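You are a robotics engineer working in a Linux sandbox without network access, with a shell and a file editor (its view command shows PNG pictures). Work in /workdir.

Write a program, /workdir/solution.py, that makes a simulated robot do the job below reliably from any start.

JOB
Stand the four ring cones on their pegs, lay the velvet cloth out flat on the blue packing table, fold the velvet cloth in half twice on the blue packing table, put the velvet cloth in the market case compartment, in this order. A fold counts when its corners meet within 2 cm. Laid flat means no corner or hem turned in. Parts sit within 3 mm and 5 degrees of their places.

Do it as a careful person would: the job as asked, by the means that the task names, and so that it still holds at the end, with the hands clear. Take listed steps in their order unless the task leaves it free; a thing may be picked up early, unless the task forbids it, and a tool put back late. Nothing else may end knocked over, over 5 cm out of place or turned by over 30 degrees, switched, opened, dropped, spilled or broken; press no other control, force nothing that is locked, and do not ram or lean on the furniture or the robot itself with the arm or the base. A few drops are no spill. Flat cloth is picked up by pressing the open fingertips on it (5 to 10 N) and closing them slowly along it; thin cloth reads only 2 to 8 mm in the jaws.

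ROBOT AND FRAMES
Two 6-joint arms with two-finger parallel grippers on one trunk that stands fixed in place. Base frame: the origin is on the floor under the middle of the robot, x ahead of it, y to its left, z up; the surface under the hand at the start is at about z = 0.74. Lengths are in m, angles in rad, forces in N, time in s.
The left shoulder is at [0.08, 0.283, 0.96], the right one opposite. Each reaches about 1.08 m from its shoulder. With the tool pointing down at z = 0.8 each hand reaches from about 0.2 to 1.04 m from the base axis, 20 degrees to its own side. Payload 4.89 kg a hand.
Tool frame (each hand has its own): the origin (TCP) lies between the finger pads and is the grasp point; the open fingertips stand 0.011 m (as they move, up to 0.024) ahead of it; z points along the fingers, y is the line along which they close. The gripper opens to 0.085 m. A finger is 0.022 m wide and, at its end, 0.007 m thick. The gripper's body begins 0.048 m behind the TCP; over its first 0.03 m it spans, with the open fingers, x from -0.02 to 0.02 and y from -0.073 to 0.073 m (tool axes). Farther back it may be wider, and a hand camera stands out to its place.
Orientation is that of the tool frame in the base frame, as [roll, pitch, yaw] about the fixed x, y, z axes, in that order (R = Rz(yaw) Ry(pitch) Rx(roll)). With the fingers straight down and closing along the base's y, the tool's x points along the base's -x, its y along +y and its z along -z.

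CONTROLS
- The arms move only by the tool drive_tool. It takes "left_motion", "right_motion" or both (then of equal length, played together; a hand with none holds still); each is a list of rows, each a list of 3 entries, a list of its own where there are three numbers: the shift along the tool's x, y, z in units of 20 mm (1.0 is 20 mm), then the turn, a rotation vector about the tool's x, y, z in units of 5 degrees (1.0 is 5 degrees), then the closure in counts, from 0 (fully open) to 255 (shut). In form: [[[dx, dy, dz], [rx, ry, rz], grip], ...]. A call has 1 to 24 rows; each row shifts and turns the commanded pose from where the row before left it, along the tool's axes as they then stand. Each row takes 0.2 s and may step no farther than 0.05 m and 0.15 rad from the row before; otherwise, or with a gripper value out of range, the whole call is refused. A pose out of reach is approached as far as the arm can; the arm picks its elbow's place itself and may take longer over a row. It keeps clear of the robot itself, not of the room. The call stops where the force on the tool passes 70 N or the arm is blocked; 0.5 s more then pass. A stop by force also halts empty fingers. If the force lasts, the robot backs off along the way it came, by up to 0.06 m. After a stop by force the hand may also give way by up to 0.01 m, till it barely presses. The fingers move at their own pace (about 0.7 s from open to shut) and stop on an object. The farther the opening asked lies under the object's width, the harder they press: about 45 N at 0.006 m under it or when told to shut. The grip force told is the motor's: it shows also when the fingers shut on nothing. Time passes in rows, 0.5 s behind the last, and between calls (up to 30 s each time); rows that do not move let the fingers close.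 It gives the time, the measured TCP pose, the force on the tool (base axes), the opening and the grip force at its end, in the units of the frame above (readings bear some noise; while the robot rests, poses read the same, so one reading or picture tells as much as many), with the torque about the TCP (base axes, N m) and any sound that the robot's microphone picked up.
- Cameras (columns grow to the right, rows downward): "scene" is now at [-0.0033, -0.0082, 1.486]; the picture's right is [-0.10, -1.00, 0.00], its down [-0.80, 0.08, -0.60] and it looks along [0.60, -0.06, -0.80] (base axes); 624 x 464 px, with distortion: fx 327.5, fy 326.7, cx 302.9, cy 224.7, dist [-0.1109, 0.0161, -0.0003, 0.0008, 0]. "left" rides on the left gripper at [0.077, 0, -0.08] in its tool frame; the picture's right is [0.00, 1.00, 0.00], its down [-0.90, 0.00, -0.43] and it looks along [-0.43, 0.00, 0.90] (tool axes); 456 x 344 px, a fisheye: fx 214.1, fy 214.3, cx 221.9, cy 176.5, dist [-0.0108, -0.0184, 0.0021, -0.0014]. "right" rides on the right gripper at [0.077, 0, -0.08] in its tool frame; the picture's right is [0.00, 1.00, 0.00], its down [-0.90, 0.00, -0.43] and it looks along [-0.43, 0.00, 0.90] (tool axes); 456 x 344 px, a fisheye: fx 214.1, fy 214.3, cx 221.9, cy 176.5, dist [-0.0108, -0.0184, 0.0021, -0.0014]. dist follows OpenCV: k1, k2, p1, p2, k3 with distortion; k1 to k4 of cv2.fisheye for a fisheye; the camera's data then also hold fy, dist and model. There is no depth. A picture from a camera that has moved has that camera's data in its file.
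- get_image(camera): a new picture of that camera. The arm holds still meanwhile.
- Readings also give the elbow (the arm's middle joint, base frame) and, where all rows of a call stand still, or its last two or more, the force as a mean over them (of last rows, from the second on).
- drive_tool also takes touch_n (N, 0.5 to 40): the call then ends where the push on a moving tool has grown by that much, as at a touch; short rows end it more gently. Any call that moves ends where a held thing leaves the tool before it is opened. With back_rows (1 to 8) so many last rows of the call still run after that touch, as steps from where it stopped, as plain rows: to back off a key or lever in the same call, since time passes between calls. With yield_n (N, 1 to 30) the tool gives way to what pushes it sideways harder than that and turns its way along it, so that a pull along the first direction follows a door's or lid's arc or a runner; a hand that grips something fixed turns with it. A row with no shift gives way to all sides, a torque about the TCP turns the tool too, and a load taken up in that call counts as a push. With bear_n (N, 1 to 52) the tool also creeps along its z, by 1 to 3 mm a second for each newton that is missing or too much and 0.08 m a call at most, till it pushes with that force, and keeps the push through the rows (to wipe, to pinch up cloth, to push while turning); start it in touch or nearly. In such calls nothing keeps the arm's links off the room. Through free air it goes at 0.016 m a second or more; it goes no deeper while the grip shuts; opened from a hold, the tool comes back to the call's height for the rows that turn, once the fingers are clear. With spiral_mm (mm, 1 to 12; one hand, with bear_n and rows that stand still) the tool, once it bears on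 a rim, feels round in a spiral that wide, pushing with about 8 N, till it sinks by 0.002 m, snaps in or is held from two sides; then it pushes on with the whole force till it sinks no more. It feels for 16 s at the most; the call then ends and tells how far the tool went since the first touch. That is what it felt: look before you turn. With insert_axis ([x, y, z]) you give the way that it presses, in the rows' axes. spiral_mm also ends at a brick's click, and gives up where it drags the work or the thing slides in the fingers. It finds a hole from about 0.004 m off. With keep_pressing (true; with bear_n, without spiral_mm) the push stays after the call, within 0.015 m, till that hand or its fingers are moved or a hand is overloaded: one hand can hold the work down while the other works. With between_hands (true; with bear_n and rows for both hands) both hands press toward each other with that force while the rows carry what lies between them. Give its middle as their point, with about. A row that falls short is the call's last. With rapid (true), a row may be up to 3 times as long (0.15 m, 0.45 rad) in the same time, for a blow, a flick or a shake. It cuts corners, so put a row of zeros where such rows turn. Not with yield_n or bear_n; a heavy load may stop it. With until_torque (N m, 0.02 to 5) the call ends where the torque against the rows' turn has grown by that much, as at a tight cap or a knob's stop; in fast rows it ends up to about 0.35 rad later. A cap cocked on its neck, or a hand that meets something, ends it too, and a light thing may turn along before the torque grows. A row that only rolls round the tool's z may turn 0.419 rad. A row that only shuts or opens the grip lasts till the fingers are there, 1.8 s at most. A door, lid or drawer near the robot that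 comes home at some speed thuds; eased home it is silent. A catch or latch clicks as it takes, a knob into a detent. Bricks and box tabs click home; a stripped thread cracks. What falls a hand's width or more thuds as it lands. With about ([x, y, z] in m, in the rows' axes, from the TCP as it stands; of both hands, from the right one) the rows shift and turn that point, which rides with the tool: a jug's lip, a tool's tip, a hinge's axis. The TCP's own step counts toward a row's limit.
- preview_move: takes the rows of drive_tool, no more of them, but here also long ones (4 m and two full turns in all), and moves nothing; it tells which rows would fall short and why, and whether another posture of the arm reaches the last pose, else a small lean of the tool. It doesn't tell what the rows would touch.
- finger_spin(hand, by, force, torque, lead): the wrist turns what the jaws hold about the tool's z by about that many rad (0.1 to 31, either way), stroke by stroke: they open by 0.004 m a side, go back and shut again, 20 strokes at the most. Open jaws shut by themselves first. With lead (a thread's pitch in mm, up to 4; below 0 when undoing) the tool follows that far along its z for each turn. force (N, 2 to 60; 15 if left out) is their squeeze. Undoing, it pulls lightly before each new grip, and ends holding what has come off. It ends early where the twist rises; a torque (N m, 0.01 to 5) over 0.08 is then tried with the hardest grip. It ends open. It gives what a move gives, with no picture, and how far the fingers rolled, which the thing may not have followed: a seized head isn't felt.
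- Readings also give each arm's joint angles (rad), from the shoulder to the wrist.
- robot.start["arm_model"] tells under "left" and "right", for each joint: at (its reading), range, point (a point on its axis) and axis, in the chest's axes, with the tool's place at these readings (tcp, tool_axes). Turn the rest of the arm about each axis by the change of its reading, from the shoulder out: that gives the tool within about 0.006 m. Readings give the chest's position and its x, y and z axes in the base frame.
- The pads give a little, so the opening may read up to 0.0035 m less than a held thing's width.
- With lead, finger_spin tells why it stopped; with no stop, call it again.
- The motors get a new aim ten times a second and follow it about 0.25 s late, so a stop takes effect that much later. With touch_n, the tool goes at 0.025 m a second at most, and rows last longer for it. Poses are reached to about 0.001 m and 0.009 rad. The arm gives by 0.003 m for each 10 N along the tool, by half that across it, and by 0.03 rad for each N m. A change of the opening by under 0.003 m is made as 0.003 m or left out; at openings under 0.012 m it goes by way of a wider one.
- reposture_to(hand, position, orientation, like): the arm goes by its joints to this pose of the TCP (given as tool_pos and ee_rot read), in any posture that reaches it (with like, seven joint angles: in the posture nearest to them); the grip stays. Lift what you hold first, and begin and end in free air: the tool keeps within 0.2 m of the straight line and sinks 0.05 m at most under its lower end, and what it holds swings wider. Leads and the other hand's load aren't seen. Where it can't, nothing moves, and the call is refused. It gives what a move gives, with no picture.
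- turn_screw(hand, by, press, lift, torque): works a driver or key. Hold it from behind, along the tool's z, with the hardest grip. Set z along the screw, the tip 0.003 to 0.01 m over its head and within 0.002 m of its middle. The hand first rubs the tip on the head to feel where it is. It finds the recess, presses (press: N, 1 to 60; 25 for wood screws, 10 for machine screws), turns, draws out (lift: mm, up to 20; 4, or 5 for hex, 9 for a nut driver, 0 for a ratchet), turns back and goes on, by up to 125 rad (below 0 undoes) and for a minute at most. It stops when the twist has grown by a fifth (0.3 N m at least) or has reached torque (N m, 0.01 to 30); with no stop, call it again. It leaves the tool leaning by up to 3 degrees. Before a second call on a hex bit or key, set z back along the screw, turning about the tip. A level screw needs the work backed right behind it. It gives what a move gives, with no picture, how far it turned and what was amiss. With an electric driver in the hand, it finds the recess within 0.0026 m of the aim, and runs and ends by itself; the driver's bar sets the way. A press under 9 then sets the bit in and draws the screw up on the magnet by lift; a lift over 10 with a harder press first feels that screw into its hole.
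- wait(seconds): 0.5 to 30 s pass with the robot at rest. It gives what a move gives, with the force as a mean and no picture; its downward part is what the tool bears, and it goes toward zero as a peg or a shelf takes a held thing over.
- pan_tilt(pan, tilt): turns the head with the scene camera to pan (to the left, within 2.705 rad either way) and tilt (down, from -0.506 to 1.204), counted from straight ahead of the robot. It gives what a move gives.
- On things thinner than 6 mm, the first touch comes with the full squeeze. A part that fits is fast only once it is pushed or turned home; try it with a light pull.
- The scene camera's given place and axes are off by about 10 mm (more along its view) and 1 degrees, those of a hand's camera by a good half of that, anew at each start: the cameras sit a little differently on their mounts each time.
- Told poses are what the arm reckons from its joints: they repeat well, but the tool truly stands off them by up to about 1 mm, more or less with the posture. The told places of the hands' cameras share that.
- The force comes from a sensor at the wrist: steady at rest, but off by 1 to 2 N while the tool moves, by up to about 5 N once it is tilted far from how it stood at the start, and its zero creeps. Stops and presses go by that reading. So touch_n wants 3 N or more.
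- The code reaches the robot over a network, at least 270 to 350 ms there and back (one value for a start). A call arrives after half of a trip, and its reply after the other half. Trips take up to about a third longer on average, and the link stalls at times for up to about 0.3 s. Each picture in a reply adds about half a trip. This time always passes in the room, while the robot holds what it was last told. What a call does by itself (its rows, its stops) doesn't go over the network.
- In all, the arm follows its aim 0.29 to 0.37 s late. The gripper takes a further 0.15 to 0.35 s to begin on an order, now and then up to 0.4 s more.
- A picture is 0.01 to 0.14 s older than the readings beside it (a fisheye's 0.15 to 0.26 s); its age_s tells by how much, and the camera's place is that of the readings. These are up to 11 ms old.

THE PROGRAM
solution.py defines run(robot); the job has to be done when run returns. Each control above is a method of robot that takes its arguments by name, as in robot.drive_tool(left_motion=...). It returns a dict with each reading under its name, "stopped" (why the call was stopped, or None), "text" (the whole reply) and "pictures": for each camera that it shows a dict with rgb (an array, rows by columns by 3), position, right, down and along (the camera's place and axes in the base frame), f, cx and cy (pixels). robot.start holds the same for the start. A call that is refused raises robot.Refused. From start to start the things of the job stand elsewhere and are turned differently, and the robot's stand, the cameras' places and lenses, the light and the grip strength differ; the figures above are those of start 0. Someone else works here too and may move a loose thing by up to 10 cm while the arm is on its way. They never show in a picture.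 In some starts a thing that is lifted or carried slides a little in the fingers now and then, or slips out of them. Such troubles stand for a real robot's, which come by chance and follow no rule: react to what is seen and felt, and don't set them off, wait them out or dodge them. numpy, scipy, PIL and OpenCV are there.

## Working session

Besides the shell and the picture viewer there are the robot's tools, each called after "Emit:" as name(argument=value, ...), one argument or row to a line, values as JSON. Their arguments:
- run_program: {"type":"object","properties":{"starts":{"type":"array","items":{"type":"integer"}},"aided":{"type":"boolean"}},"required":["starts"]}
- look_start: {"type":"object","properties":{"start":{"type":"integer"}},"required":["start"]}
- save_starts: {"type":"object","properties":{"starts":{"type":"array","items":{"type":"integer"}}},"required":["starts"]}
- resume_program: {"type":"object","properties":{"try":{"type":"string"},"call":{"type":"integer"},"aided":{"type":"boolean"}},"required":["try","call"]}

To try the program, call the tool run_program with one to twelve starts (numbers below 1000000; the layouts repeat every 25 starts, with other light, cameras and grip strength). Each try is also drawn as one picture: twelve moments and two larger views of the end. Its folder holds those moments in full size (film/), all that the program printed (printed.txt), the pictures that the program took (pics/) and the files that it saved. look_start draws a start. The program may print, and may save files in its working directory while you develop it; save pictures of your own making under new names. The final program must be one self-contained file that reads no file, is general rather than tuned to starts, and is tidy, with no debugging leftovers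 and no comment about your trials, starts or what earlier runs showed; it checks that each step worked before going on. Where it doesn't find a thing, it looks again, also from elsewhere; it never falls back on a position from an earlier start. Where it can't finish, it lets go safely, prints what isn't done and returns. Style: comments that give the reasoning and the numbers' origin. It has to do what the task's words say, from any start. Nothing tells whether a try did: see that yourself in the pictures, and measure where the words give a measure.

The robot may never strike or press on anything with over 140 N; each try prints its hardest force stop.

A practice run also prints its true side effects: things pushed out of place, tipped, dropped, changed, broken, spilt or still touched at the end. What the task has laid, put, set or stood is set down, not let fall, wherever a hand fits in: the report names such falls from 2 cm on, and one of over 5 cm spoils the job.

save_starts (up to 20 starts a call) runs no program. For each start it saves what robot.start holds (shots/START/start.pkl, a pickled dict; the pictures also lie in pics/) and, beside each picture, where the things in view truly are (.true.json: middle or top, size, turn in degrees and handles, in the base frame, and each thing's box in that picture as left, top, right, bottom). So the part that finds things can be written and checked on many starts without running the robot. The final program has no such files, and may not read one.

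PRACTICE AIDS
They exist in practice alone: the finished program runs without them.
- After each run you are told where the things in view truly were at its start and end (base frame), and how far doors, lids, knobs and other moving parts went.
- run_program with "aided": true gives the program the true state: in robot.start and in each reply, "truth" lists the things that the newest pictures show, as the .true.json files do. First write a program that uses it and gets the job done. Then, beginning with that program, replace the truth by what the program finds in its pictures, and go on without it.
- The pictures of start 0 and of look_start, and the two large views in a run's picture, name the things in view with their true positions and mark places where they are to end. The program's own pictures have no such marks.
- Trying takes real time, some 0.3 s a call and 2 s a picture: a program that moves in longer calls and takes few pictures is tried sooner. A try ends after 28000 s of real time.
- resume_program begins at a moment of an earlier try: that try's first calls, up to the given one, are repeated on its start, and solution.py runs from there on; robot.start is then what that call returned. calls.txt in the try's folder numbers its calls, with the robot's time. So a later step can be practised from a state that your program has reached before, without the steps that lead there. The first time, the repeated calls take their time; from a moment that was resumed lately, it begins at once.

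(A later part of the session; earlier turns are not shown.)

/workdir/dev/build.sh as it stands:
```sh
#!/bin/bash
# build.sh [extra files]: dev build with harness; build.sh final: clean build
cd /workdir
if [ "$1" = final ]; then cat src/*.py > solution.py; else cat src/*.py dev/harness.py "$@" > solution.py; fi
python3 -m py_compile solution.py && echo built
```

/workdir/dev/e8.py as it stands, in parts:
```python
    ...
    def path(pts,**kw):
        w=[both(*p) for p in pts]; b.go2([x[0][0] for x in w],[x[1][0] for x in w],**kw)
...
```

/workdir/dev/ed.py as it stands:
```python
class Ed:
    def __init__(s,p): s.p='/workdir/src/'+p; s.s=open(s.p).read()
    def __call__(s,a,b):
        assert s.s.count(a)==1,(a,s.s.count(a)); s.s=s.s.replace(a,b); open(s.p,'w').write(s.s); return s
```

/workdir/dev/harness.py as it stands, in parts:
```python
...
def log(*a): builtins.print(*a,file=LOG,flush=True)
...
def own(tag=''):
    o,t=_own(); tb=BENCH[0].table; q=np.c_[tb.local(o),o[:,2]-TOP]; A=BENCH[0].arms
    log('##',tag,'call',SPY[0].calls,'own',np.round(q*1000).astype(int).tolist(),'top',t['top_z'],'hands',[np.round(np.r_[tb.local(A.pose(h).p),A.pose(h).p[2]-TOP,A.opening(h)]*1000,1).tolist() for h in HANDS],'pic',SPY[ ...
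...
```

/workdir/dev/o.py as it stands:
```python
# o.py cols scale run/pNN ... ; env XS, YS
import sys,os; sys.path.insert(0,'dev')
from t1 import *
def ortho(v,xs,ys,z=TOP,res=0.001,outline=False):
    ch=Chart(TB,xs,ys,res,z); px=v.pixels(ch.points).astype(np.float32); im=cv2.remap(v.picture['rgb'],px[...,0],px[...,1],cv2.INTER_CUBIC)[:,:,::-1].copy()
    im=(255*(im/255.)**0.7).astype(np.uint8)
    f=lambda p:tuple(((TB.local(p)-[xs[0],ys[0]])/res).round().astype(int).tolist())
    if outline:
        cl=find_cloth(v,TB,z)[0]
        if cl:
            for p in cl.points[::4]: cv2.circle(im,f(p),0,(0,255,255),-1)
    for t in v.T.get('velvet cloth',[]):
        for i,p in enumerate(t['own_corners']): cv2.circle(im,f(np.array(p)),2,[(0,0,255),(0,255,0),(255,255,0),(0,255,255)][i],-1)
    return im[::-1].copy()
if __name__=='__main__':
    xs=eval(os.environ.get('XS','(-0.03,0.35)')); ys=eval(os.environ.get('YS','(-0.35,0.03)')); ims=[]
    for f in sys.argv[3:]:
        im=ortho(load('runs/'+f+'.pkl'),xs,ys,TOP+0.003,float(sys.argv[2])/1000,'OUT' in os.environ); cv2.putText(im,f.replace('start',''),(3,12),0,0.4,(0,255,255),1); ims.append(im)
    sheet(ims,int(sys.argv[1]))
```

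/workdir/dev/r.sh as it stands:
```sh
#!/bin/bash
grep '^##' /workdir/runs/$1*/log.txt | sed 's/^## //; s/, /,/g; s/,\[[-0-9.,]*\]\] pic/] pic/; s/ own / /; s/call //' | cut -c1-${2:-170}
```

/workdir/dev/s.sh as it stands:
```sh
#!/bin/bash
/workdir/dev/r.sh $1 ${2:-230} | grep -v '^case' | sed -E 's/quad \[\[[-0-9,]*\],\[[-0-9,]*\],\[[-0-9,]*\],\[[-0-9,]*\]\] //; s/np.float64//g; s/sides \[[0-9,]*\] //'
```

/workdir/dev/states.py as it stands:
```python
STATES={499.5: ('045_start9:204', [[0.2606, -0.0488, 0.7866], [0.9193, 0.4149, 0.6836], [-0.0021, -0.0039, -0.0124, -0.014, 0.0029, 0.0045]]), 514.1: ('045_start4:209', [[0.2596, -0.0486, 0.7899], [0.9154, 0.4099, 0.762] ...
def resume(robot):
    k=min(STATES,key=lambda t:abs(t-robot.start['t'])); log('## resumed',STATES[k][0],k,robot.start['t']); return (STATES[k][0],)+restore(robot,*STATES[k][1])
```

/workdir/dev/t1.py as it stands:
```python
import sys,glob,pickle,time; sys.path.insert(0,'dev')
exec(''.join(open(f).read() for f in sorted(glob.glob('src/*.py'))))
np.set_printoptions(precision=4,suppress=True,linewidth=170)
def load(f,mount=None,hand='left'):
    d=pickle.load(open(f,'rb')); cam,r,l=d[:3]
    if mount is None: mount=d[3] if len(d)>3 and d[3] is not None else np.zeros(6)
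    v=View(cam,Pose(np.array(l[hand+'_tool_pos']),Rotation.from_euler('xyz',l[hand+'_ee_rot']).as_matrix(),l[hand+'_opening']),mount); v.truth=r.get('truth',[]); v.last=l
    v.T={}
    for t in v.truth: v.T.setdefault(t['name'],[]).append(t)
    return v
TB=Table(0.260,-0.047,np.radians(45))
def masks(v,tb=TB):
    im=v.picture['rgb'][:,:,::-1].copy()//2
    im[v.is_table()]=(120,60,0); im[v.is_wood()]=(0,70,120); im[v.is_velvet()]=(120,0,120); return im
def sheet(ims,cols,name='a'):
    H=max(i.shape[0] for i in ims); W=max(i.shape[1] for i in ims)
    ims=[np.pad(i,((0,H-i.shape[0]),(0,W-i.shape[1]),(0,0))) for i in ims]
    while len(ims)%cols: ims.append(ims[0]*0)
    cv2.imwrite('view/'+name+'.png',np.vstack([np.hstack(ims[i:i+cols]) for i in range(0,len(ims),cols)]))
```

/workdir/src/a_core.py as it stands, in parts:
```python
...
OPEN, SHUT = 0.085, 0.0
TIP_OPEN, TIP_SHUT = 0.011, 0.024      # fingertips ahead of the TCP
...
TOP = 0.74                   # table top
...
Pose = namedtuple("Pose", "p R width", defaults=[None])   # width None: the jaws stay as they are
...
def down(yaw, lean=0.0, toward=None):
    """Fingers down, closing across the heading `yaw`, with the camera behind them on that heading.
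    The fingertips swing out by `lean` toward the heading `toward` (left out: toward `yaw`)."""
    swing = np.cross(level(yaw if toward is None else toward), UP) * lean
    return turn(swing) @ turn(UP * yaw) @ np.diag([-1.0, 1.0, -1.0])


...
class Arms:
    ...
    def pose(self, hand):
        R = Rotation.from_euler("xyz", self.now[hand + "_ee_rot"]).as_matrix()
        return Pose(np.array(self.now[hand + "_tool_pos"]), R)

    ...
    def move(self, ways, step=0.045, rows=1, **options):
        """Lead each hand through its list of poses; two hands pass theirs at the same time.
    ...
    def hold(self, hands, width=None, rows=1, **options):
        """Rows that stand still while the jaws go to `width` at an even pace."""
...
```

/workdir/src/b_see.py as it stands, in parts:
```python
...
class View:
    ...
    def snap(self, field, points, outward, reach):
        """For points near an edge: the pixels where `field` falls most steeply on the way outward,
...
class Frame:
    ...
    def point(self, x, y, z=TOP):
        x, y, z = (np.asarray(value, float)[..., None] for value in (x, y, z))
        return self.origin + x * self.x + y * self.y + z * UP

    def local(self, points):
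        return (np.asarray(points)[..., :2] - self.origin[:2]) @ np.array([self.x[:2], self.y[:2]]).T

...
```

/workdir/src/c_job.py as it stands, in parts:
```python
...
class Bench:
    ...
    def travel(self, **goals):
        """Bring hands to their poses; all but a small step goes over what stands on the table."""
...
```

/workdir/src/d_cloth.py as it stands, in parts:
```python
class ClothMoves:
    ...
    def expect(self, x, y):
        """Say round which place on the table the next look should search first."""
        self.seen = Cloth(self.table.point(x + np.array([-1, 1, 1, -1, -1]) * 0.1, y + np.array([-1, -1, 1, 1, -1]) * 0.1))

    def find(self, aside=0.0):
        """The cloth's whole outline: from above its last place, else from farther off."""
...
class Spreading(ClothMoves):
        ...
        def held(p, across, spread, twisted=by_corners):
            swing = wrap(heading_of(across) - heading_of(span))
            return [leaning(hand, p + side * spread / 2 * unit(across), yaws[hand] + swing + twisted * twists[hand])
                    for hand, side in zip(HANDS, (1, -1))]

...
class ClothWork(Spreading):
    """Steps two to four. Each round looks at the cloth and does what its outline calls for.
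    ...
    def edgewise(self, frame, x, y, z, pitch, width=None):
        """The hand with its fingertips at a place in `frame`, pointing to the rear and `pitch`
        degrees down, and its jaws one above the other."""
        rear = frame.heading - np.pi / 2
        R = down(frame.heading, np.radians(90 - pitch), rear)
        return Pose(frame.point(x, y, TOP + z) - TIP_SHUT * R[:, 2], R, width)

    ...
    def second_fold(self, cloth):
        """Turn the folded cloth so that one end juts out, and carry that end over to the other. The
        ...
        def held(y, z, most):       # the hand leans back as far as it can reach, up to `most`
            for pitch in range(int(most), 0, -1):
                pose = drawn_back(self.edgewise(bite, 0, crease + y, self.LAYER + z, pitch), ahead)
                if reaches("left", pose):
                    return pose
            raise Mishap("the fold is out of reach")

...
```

```bash
cd /workdir; dev/s.sh 049 170; cat > dev/raw.py <<'E'
# raw.py cols scale x0,y0,x1,y1 run/pNN ...
import sys; sys.path.insert(0,'dev')
from t1 import *
ims=[]; b=eval(sys.argv[3])
for f in sys.argv[4:]:
    im=pickle.load(open('runs/'+f+'.pkl','rb'))[0]['rgb'][b[1]:b[3],b[0]:b[2],::-1]
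    im=cv2.resize((255*(im/255.)**0.7).astype(np.uint8),None,fx=float(sys.argv[2]),fy=float(sys.argv[2]),interpolation=cv2.INTER_CUBIC); cv2.putText(im,f.replace('start',''),(3,12),0,0.4,(0,255,255),1); ims.append(im)
sheet(ims,int(sys.argv[1]),os.environ.get('NAME','a'))
E
sed -i '2s/$/, os/; 2s/import sys;/import sys,os;/; 2s/, os$//' dev/raw.py; python3 dev/raw.py 3 2.2 100,60,340,220 049_start9/p02 049_start9/p04 049_start9/p06; NAME=b python3 dev/raw.py 3 4 240,160,370,290 049_start9/p03 049_start9/p05 049_start9/p07; python3 -c "
import cv2,numpy as np
a,b=cv2.imread('view/a.png'),cv2.imread('view/b.png'); w=min(a.shape[1],b.shape[1]); cv2.imwrite('view/a.png',np.vstack([a[:,:w],b[:,:w]]))"
```

```text
resumed 045_start9:190 464.0 464.0
find 3 [[441,27,-4],[435,-263,2],[435,-268,6],[441,24,9]] open 0.52 top 0.749 miss 0.150 area 0.0412 
bring_to_edge 3 [[441,27,-4],[435,-263,2],[435,-268,6],[441,24,9]] open 0.52 top 0.749 
take_at_edge 10 [[443,29,-3],[435,-263,2],[435,-268,6],[441,25,9]] open 0.52 top 0.749 o2.5 g43 o85.3 g0
held 14 [[440,-241,54],[435,-263,2],[435,-268,6],[469,-260,19]] top 0.803 hands [[495.0,-241.8,66.9,2.5]] pic 4
ajar 17 [[446,-255,29],[435,-263,2],[435,-268,6],[471,-260,13]] top 0.797 hands [[495.0,-241.8,66.2,8.8]] pic 6
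out 20 [[448,-260,12],[435,-263,2],[435,-268,5],[456,-265,7]] top 0.777 hands [[493.9,-274.9,74.9,8.8]] pic 8
second_fold 21 [[448,-260,12],[435,-263,2],[435,-268,5],[456,-265,7]] open 0.27 top 0.777 GAP3d 22 level 21
find 23 [[448,-260,12],[435,-263,2],[435,-268,5],[456,-265,7]] open 0.27 top 0.777 miss 0.213 a
real 125 t 510.4
```

View /workdir/view/a.png

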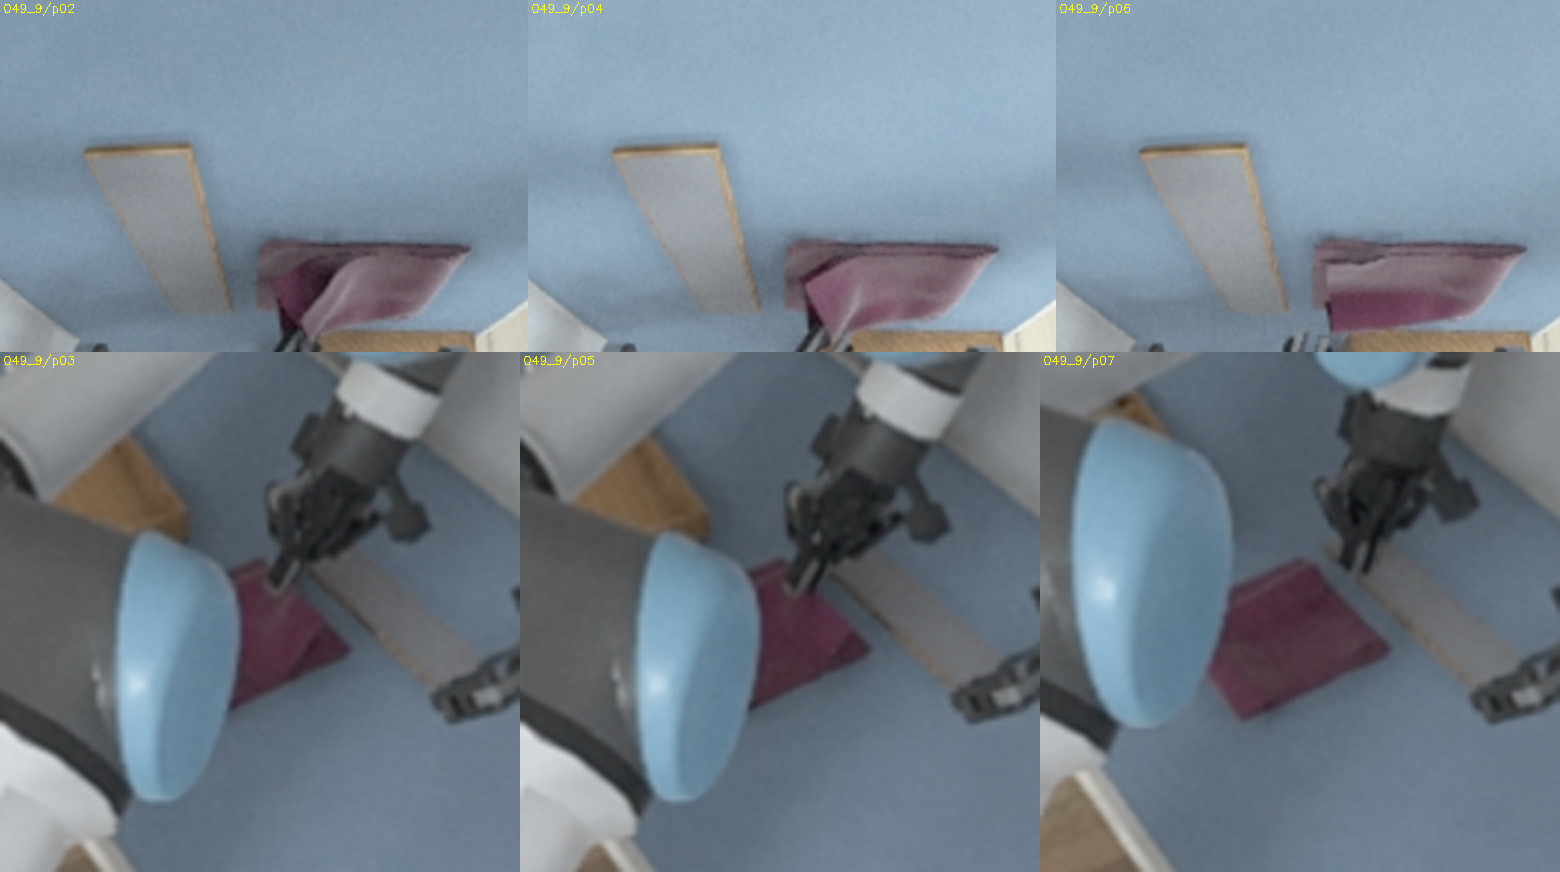

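```bash
cd /workdir; python3 - <<'E'
import sys; sys.path.insert(0,'dev')
from ed import Ed
r=Ed('d_cloth.py')
r('''        over = [held(-(radius - 0.012) * np.sin(angle), radius * np.cos(angle) + 0.003 * angle, 90 + min(45, np.degrees(angle)))
                for angle in np.radians(np.arange(5, 76, 5))]
''','''        over = self.over(held, radius)
''')
r('''    def let_go(self, bite):''','''    def over(self, held, radius):
        return [held(-(radius - 0.012) * np.sin(angle), radius * np.cos(angle) + 0.003 * angle, 90 + min(45, np.degrees(angle)))
                for angle in np.radians(np.arange(5, 76, 5))]

    def let_go(self, bite):''')
E
cat > dev/x13.py <<'E'
P=dict(path=[(0,118),(-30,105),(-112,8)],open=0.024,wipe=0.013,back=0.04)
def over(s,held,radius):
    pts=np.array(P['path'])/1000; pts=np.vstack([np.linspace(a,b,int(np.linalg.norm(b-a)/0.01)+2)[1:] for a,b in zip(pts,pts[1:])])
    out=[held(y,z,90+min(45,np.degrees(np.arctan2(-y,z)))) for y,z in pts]
    k=np.argmax(pts[:,1]<0.04); s.arms.move({'left':out[:k]},step=0.02); snap('right'); own('mid')
    return out[k:]
def let_go(s,bite):
    A=s.arms; snap('right'); own('held'); log('## pitch',np.degrees(np.arccos(-A.pose('left').R[2,2]))+90)
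    A.hold(['left'],P['open'],rows=2); own('ajar')
    here=A.pose('left'); tips=here.p+TIP_SHUT*here.R[:,2]; y=bite.local(tips)[1]-P['back']
    A.move({'left':[s.edgewise(bite,0,y,P['wipe'],95)]},step=0.008); snap('right'); own('out')
    A.move({'left':[s.edgewise(bite,0,y,0.08,90)]},step=0.02)
ClothWork.let_go=let_go; ClothWork.over=over
def dev_run(robot):
    tag,b,A,w=resume(robot); T=b.table
    w.folds=1; w.open_side=-T.x; w.expect(0.51,-0.12)
    R=down(T.heading,0.7); b.travel(right=Pose(T.point(0.27,-0.26,0.87),R,OPEN))
    w.second_fold(w.find()); w.find()
E
dev/build.sh dev/states.py dev/x13.py
cat > dev/f2.sh <<'E'
#!/bin/bash
cd /workdir; dev/s.sh $1 150 | sed -n '/^take_at/,$p' | cut -c1-140
python3 - $1 <<'P'
import sys; sys.path.insert(0,'dev')
from o import *
d=glob.glob('runs/%s*'%sys.argv[1])[0]; fs=sorted(glob.glob(d+'/p*.pkl'))
ims=[cv2.resize((255*(pickle.load(open(f,'rb'))[0]['rgb'][100:230,190:340,::-1][::-1]/255.)**0.7).astype(np.uint8),None,fx=2,fy=2,interpolation=cv2.INTER_CUBIC) for f in fs[-4:-1]]
ims.append(ortho(load(fs[-1]),(0.38,0.64),(-0.31,-0.08),TOP+0.008,0.0009)); sheet(ims,4)
P
E
chmod +x dev/f2.sh
```

```text
built
```

Emit:
resume_program(
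  try="045_start9",
  call=190,
  aided=true,
)

```text
start 9: the program ran to its end; ended at 489 s after 11 calls; force stops 1, the hardest at 86 N; side effects: velvet cloth is still touched; picture: runs/050_start9/film.png
truly, at the start (base frame, m): market case middle [0.61, 0.112, 0.756], turned -140.0 degrees; ring cone middle [0.88, 0.115, 0.786], turned 136.0 degrees; ring cone middle [0.836, 0.069, 0.786], turned 136.0 degrees; ring cone middle [0.791, 0.023, 0.786], turned 136.0 degrees; ring cone middle [0.747, -0.023, 0.786], turned 136.0 degrees; velvet cloth middle [0.949, 0.301, 0.755], its own corners [[0.97, 0.364, 0.741], [0.883, 0.323, 0.741], [0.879, 0.163, 0.741], [1.029, 0.34, 0.741]], 35% lying open; blue packing table top [0.902, 0.23, 0.74], turned 135.0 degrees; market case compartment top [0.58, 0.087, 0.746], turned -140.0 degrees; grey cone board middle [0.814, 0.046, 0.743], turned -134.0 degrees
truly, at the end (base frame, m): market case middle [0.92, 0.417, 0.756], turned -141.0 degrees; ring cone middle [0.946, 0.539, 0.786], turned 176.0 degrees; ring cone middle [0.979, 0.499, 0.786], turned 136.0 degrees; ring cone middle [1.012, 0.459, 0.786], turned 135.0 degrees; ring cone middle [1.045, 0.418, 0.786], turned 136.0 degrees; velvet cloth middle [0.705, 0.226, 0.742], its own corners [[0.552, 0.287, 0.737], [0.754, 0.073, 0.742], [0.757, 0.07, 0.746], [0.555, 0.28, 0.75]], 52% lying open; blue packing table top [0.902, 0.23, 0.74], turned 135.0 degrees; market case compartment top [0.889, 0.392, 0.746], turned -141.0 degrees; grey cone board middle [0.814, 0.046, 0.743], turned -134.0 degrees
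CRASH Mishap('stopped in row 3 (left hand): the force on the tool passed its limit at
```

```bash
cd /workdir; dev/f2.sh 050
```

```text
take_at_edge 10 [[443,29,-3],[435,-263,2],[435,-268,6],[441,24,9]] open 0.52 top 0.749 o2.5 g44 o85.3 g0
CRASH Traceback (most recent last):
real 42 t 488.9
```

View /workdir/view/a.png

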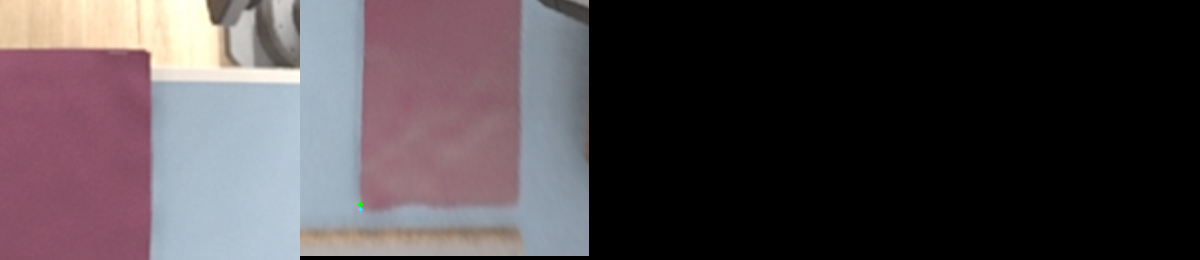

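```bash
cd /workdir && wc -l src/*.py && cat dev/x13.py
```

```text
  260 src/a_core.py
  517 src/b_see.py
  189 src/c_job.py
  293 src/cc_cones.py
  582 src/d_cloth.py
   16 src/z_run.py
 1857 total
P=dict(path=[(0,118),(-30,105),(-112,8)],open=0.024,wipe=0.013,back=0.04)
def over(s,held,radius):
    pts=np.array(P['path'])/1000; pts=np.vstack([np.linspace(a,b,int(np.linalg.norm(b-a)/0.01)+2)[1:] for a,b in zip(pts,pts[1:])])
    out=[held(y,z,90+min(45,np.degrees(np.arctan2(-y,z)))) for y,z in pts]
    k=np.argmax(pts[:,1]<0.04); s.arms.move({'left':out[:k]},step=0.02); snap('right'); own('mid')
    return out[k:]
def let_go(s,bite):
    A=s.arms; snap('right'); own('held'); log('## pitch',np.degrees(np.arccos(-A.pose('left').R[2,2]))+90)
    A.hold(['left'],P['open'],rows=2); own('ajar')
    here=A.pose('left'); tips=here.p+TIP_SHUT*here.R[:,2]; y=bite.local(tips)[1]-P['back']
    A.move({'left':[s.edgewise(bite,0,y,P['wipe'],95)]},step=0.008); snap('right'); own('out')
    A.move({'left':[s.edgewise(bite,0,y,0.08,90)]},step=0.02)
ClothWork.let_go=let_go; ClothWork.over=over
def dev_run(robot):
    tag,b,A,w=resume(robot); T=b.table
    w.folds=1; w.open_side=-T.x; w.expect(0.51,-0.12)
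    R=down(T.heading,0.7); b.travel(right=Pose(T.point(0.27,-0.26,0.87),R,OPEN))
    w.second_fold(w.find()); w.find()
```

```bash
cd /workdir && cat src/a_core.py
```

```text
"""Ring cones onto their pegs; velvet cloth laid flat, folded twice and put into the case.

The left hand's camera does all the looking. It is first calibrated on the case, whose size is
known, and every place used afterwards is measured in its pictures. Lengths are in m, angles in
rad, forces in N.
"""
import itertools
from collections import namedtuple
from contextlib import suppress

import cv2
import numpy as np
from scipy.ndimage import gaussian_filter1d, map_coordinates
from scipy.optimize import least_squares, minimize
from scipy.spatial.transform import Rotation

# ---------------------------------------------------------------- the robot (from its data sheet)
HANDS = ("left", "right")
ARM_BASE = {"left": np.array([0.06, 0.42, 0.96]), "right": np.array([0.06, -0.42, 0.96])}
SIDE_OFFSET, WRIST_OFFSET, TOOL_LENGTH = 0.134, 0.100, 0.242   # link lengths in arm_model
MAX_STRETCH = 0.806          # upper arm and forearm are 0.817 long; the elbow may not straighten
MAX_ROLL = np.radians(165)   # the last joint ends at 175 degrees
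OPEN, SHUT = 0.085, 0.0
TIP_OPEN, TIP_SHUT = 0.011, 0.024      # fingertips ahead of the TCP
FINGER_HALF_WIDTH = 0.011
CAMERA_AT = np.array([0.077, 0.0, -0.08])
CAMERA_PITCH = 0.445         # the hand camera looks this far off the fingers' direction

# ---------------------------------------------------------------- the things (measured sizes)
TOP = 0.74                   # table top
RIM = 0.010                  # white edging round its blue field
CASE_LENGTH, CASE_WIDTH, CASE_HEIGHT, WALL = 0.28, 0.22, 0.032, 0.006
DIVIDER_X, COMPARTMENT_X = 0.059, -0.039     # from the case's middle, toward the pegs
PEG_X, PEG_PITCH, PEG_HEIGHT = 0.098, 0.052, 0.016
BOARD_LENGTH, BOARD_WIDTH, BOARD_HEIGHT = 0.25, 0.056, 0.006
CONE_RADIUS, CONE_HEIGHT = 0.015, 0.080
CONE_PROFILE = np.array([[0.000, 0.0145], [0.032, 0.0150], [0.034, 0.0120], [0.046, 0.0110],
                         [0.048, 0.0085], [0.080, 0.0045]])   # height, radius
CLOTH_SIDE = 0.295

UP = np.array([0.0, 0.0, 1.0])
Pose = namedtuple("Pose", "p R width", defaults=[None])   # width None: the jaws stay as they are


class Mishap(Exception):
    """A move went wrong in a way that a new look and a new attempt can mend."""


class Slip(Mishap):
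    """The robot reports that a held thing has left the fingers."""


class Unfinished(Exception):
    """The job can't be carried further."""


def unit(v):
    return np.asarray(v, float) / np.linalg.norm(v)


def level(heading):
    return np.array([np.cos(heading), np.sin(heading), 0.0])


def heading_of(v):
    return np.arctan2(v[1], v[0])


def wrap(angle):
    return (angle + np.pi) % (2 * np.pi) - np.pi


def at_height(p, z):
    return np.array([p[0], p[1], z])


def turn(rotation_vector):
    return Rotation.from_rotvec(rotation_vector).as_matrix()


def down(yaw, lean=0.0, toward=None):
    """Fingers down, closing across the heading `yaw`, with the camera behind them on that heading.
    The fingertips swing out by `lean` toward the heading `toward` (left out: toward `yaw`)."""
    swing = np.cross(level(yaw if toward is None else toward), UP) * lean
    return turn(swing) @ turn(UP * yaw) @ np.diag([-1.0, 1.0, -1.0])


def azimuth(hand, pose):
    """Heading of the arm's plane, which passes beside the wrist by the side offset."""
    wrist = pose.p - TOOL_LENGTH * pose.R[:, 2] - ARM_BASE[hand]
    skew = np.arcsin(min(1.0, SIDE_OFFSET / np.hypot(wrist[0], wrist[1])))
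    return heading_of(wrist) + (skew if hand == "left" else -skew)


def reaches(hand, pose):
    """Whether the elbow and the last joint allow this pose."""
    z = pose.R[:, 2]
    normal = np.cross(UP, level(azimuth(hand, pose)))
    link = unit(np.cross(z, normal))
    inward = -normal if hand == "left" else normal
    span = pose.p - TOOL_LENGTH * z - WRIST_OFFSET * link - SIDE_OFFSET * inward - ARM_BASE[hand]
    return np.linalg.norm(span) < MAX_STRETCH and -link @ pose.R[:, 0] > np.cos(MAX_ROLL)


def leaning(hand, p, yaw, width=None):
    """The pose at p that is as upright as the arm's reach allows."""
    outward = heading_of(p - ARM_BASE[hand])
    for lean in np.arange(0.0, 1.0, 0.02):
        pose = Pose(p, down(yaw, lean, outward), width)
        if reaches(hand, pose):
            return pose
    raise Mishap("a place is out of reach")


def attitude(hand, pose):
    """Tilt (a level rotation vector) and yaw of a pose. The yaw is counted round the arm's own
    plane, so that blending two attitudes never turns the wrist through its end stop."""
    z = pose.R[:, 2]
    axis = np.cross(-UP, z)
    tilt = axis / max(np.linalg.norm(axis), 1e-9) * np.arctan2(np.linalg.norm(axis), -z[2])
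    yaw = heading_of(-(turn(-tilt) @ pose.R)[:, 0])
    plane = azimuth(hand, pose)
    return np.array([tilt[0], tilt[1], plane + wrap(yaw - plane)])


def raised(pose, by):
    return pose._replace(p=pose.p + UP * by)


def fingertips_at(spot, R, width):
    """The pose that brings the lowest edge of the shut fingertips to `spot`."""
    edge = -np.clip(5 * R[2, 0], -1, 1) * FINGER_HALF_WIDTH * R[:, 0]
    return Pose(spot - TIP_SHUT * R[:, 2] - edge, R, width)


def tip_length(width):
    """The fingertips swing on an arc: most of their advance comes early in the closing."""
    return TIP_SHUT - (TIP_SHUT - TIP_OPEN) * (width / OPEN) ** 3


def hand_boxes(width):
    """The hand as boxes (middle, half sizes) in the tool frame, fingers first."""
    tip, boxes = tip_length(width), []
    for side in (1, -1):
        boxes.append(([0, side * (width / 2 + 0.005), tip - 0.02], [FINGER_HALF_WIDTH, 0.005, 0.02]))
    for side in (1, -1):
        boxes.append(([0, side * (width / 2 + 0.014), tip - 0.05], [0.017, 0.014, 0.014]))
    boxes += [([0, 0, -0.075], [0.02, 0.052 + width / 4, 0.027]),      # knuckles
              ([-0.012, 0, -0.15], [0.052, 0.04, 0.06]),               # body with its plug
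              ([0, 0, -0.25], [0.055, 0.055, 0.06]),                   # wrist
              (CAMERA_AT + [0.007, 0, -0.014], [0.021, 0.021, 0.021])]
    return np.array(boxes)


BOX_CORNERS = np.array([[x, y, z] for x in (-1, 1) for y in (-1, 1) for z in (-1, 1)])


def box_distance(beyond):
    """Distance from a box, below zero inside it, of points that lie `beyond` its faces."""
    return np.linalg.norm(np.maximum(beyond, 0.0), axis=-1) + np.minimum(beyond.max(-1), 0.0)


def clearance(pose, obstacles):
    """Least gap between the hand and balls (x, y, z, radius), or, fingers apart, the table.
    The room between the fingers counts as hand, since they would close on what is there."""
    boxes = hand_boxes(pose.width)
    corners = boxes[2:, None, 0] + boxes[2:, None, 1] * BOX_CORNERS
    lowest = pose.p[2] + (corners @ pose.R[2]).min()
    boxes[0, 1, 1] += boxes[0, 0, 1]
    boxes[0, 0, 1] = 0.0
    local = (obstacles[:, :3] - pose.p) @ pose.R
    gaps = box_distance(np.abs(local[None] - boxes[:, None, 0]) - boxes[:, None, 1]) - obstacles[:, 3]
    return min(gaps.min(), lowest - TOP)


def hand_balls(pose):
    """A hand as an obstacle to the other one."""
    boxes = hand_boxes(pose.width)
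    return np.c_[pose.p + boxes[:, 0] @ pose.R.T, boxes[:, 1].max(1)]


class Arms:
    """Turns poses in the base frame into the rows of drive_tool and keeps the last readings."""
    MAX_ROWS, MAX_TURN = 24, 0.14

    def __init__(self, robot):
        self.robot, self.now = robot, robot.start
        self.width = {hand: min(OPEN, self.opening(hand)) for hand in HANDS}

    def pose(self, hand):
        R = Rotation.from_euler("xyz", self.now[hand + "_ee_rot"]).as_matrix()
        return Pose(np.array(self.now[hand + "_tool_pos"]), R)

    def opening(self, hand):
        return self.now[hand + "_opening"]

    def force(self, hand):
        return np.array(self.now[hand + "_ft_force"])

    def move(self, ways, step=0.045, rows=1, **options):
        """Lead each hand through its list of poses; two hands pass theirs at the same time.
        Each leg takes at least `rows` rows. Returns why a call stopped, if it ended by feel."""
        state = {hand: self.pose(hand)._replace(width=self.width[hand]) for hand in ways}
        plan = {hand: [] for hand in ways}
        for goals in zip(*ways.values()):
            legs = {}
            for hand, goal in zip(ways, goals):
                if goal.width is None:
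                    goal = goal._replace(width=state[hand].width)
                legs[hand] = (state[hand], goal, attitude(hand, state[hand]), attitude(hand, goal))
                state[hand] = goal
            count = max(max(np.linalg.norm(b.p - a.p) / step, np.linalg.norm(tb - ta) / self.MAX_TURN)
                        for a, b, ta, tb in legs.values())
            count = max(rows, int(np.ceil(count)))
            for hand, (a, b, ta, tb) in legs.items():
                R = a.R
                for share in np.arange(1, count + 1) / count:
                    t = ta + (tb - ta) * share
                    after = turn([t[0], t[1], 0.0]) @ down(t[2])
                    plan[hand].append((R.T @ (b.p - a.p) / count, Rotation.from_matrix(R.T @ after).as_rotvec(),
                                       a.width + (b.width - a.width) * share))
                    R = after
        return self.play(plan, **options)

    def hold(self, hands, width=None, rows=1, **options):
        """Rows that stand still while the jaws go to `width` at an even pace."""
        plan = {}
        for hand in hands:
            start = self.width[hand]
            widths = np.linspace(start, start if width is None else width, rows + 1)[1:]
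            plan[hand] = [(np.zeros(3), np.zeros(3), w) for w in widths]
        return self.play(plan, **options)

    def play(self, plan, **options):
        by_feel = "touch_n" in options or "spiral_mm" in options
        for first in range(0, len(next(iter(plan.values()))), self.MAX_ROWS):
            motions = {}
            for hand, rows in plan.items():
                rows = rows[first:first + self.MAX_ROWS]
                motions[hand + "_motion"] = [[(shift / 0.02).tolist(), (np.degrees(spin) / 5).tolist(),
                                              float(np.clip(255 * (1 - width / OPEN), 0, 255))]
                                             for shift, spin, width in rows]
                self.width[hand] = rows[-1][2]
            try:
                self.now = self.robot.drive_tool(**motions, **options)
            except self.robot.Refused as refusal:
                raise Mishap(str(refusal)) from refusal
            stopped = self.now["stopped"]
            if stopped and "left the tool" in stopped:
                raise Slip("something slipped from the fingers")
            if stopped and by_feel and "its limit" not in stopped:
                return stopped
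            if stopped:
                raise Mishap(stopped)
            if "out of reach" in self.now["text"]:      # a row that falls short ends its call
                raise Mishap("a pose was out of reach")
        return None

    def lift(self, hands, by, **options):
        return self.move({hand: [raised(self.pose(hand), by)] for hand in hands}, **options)
```

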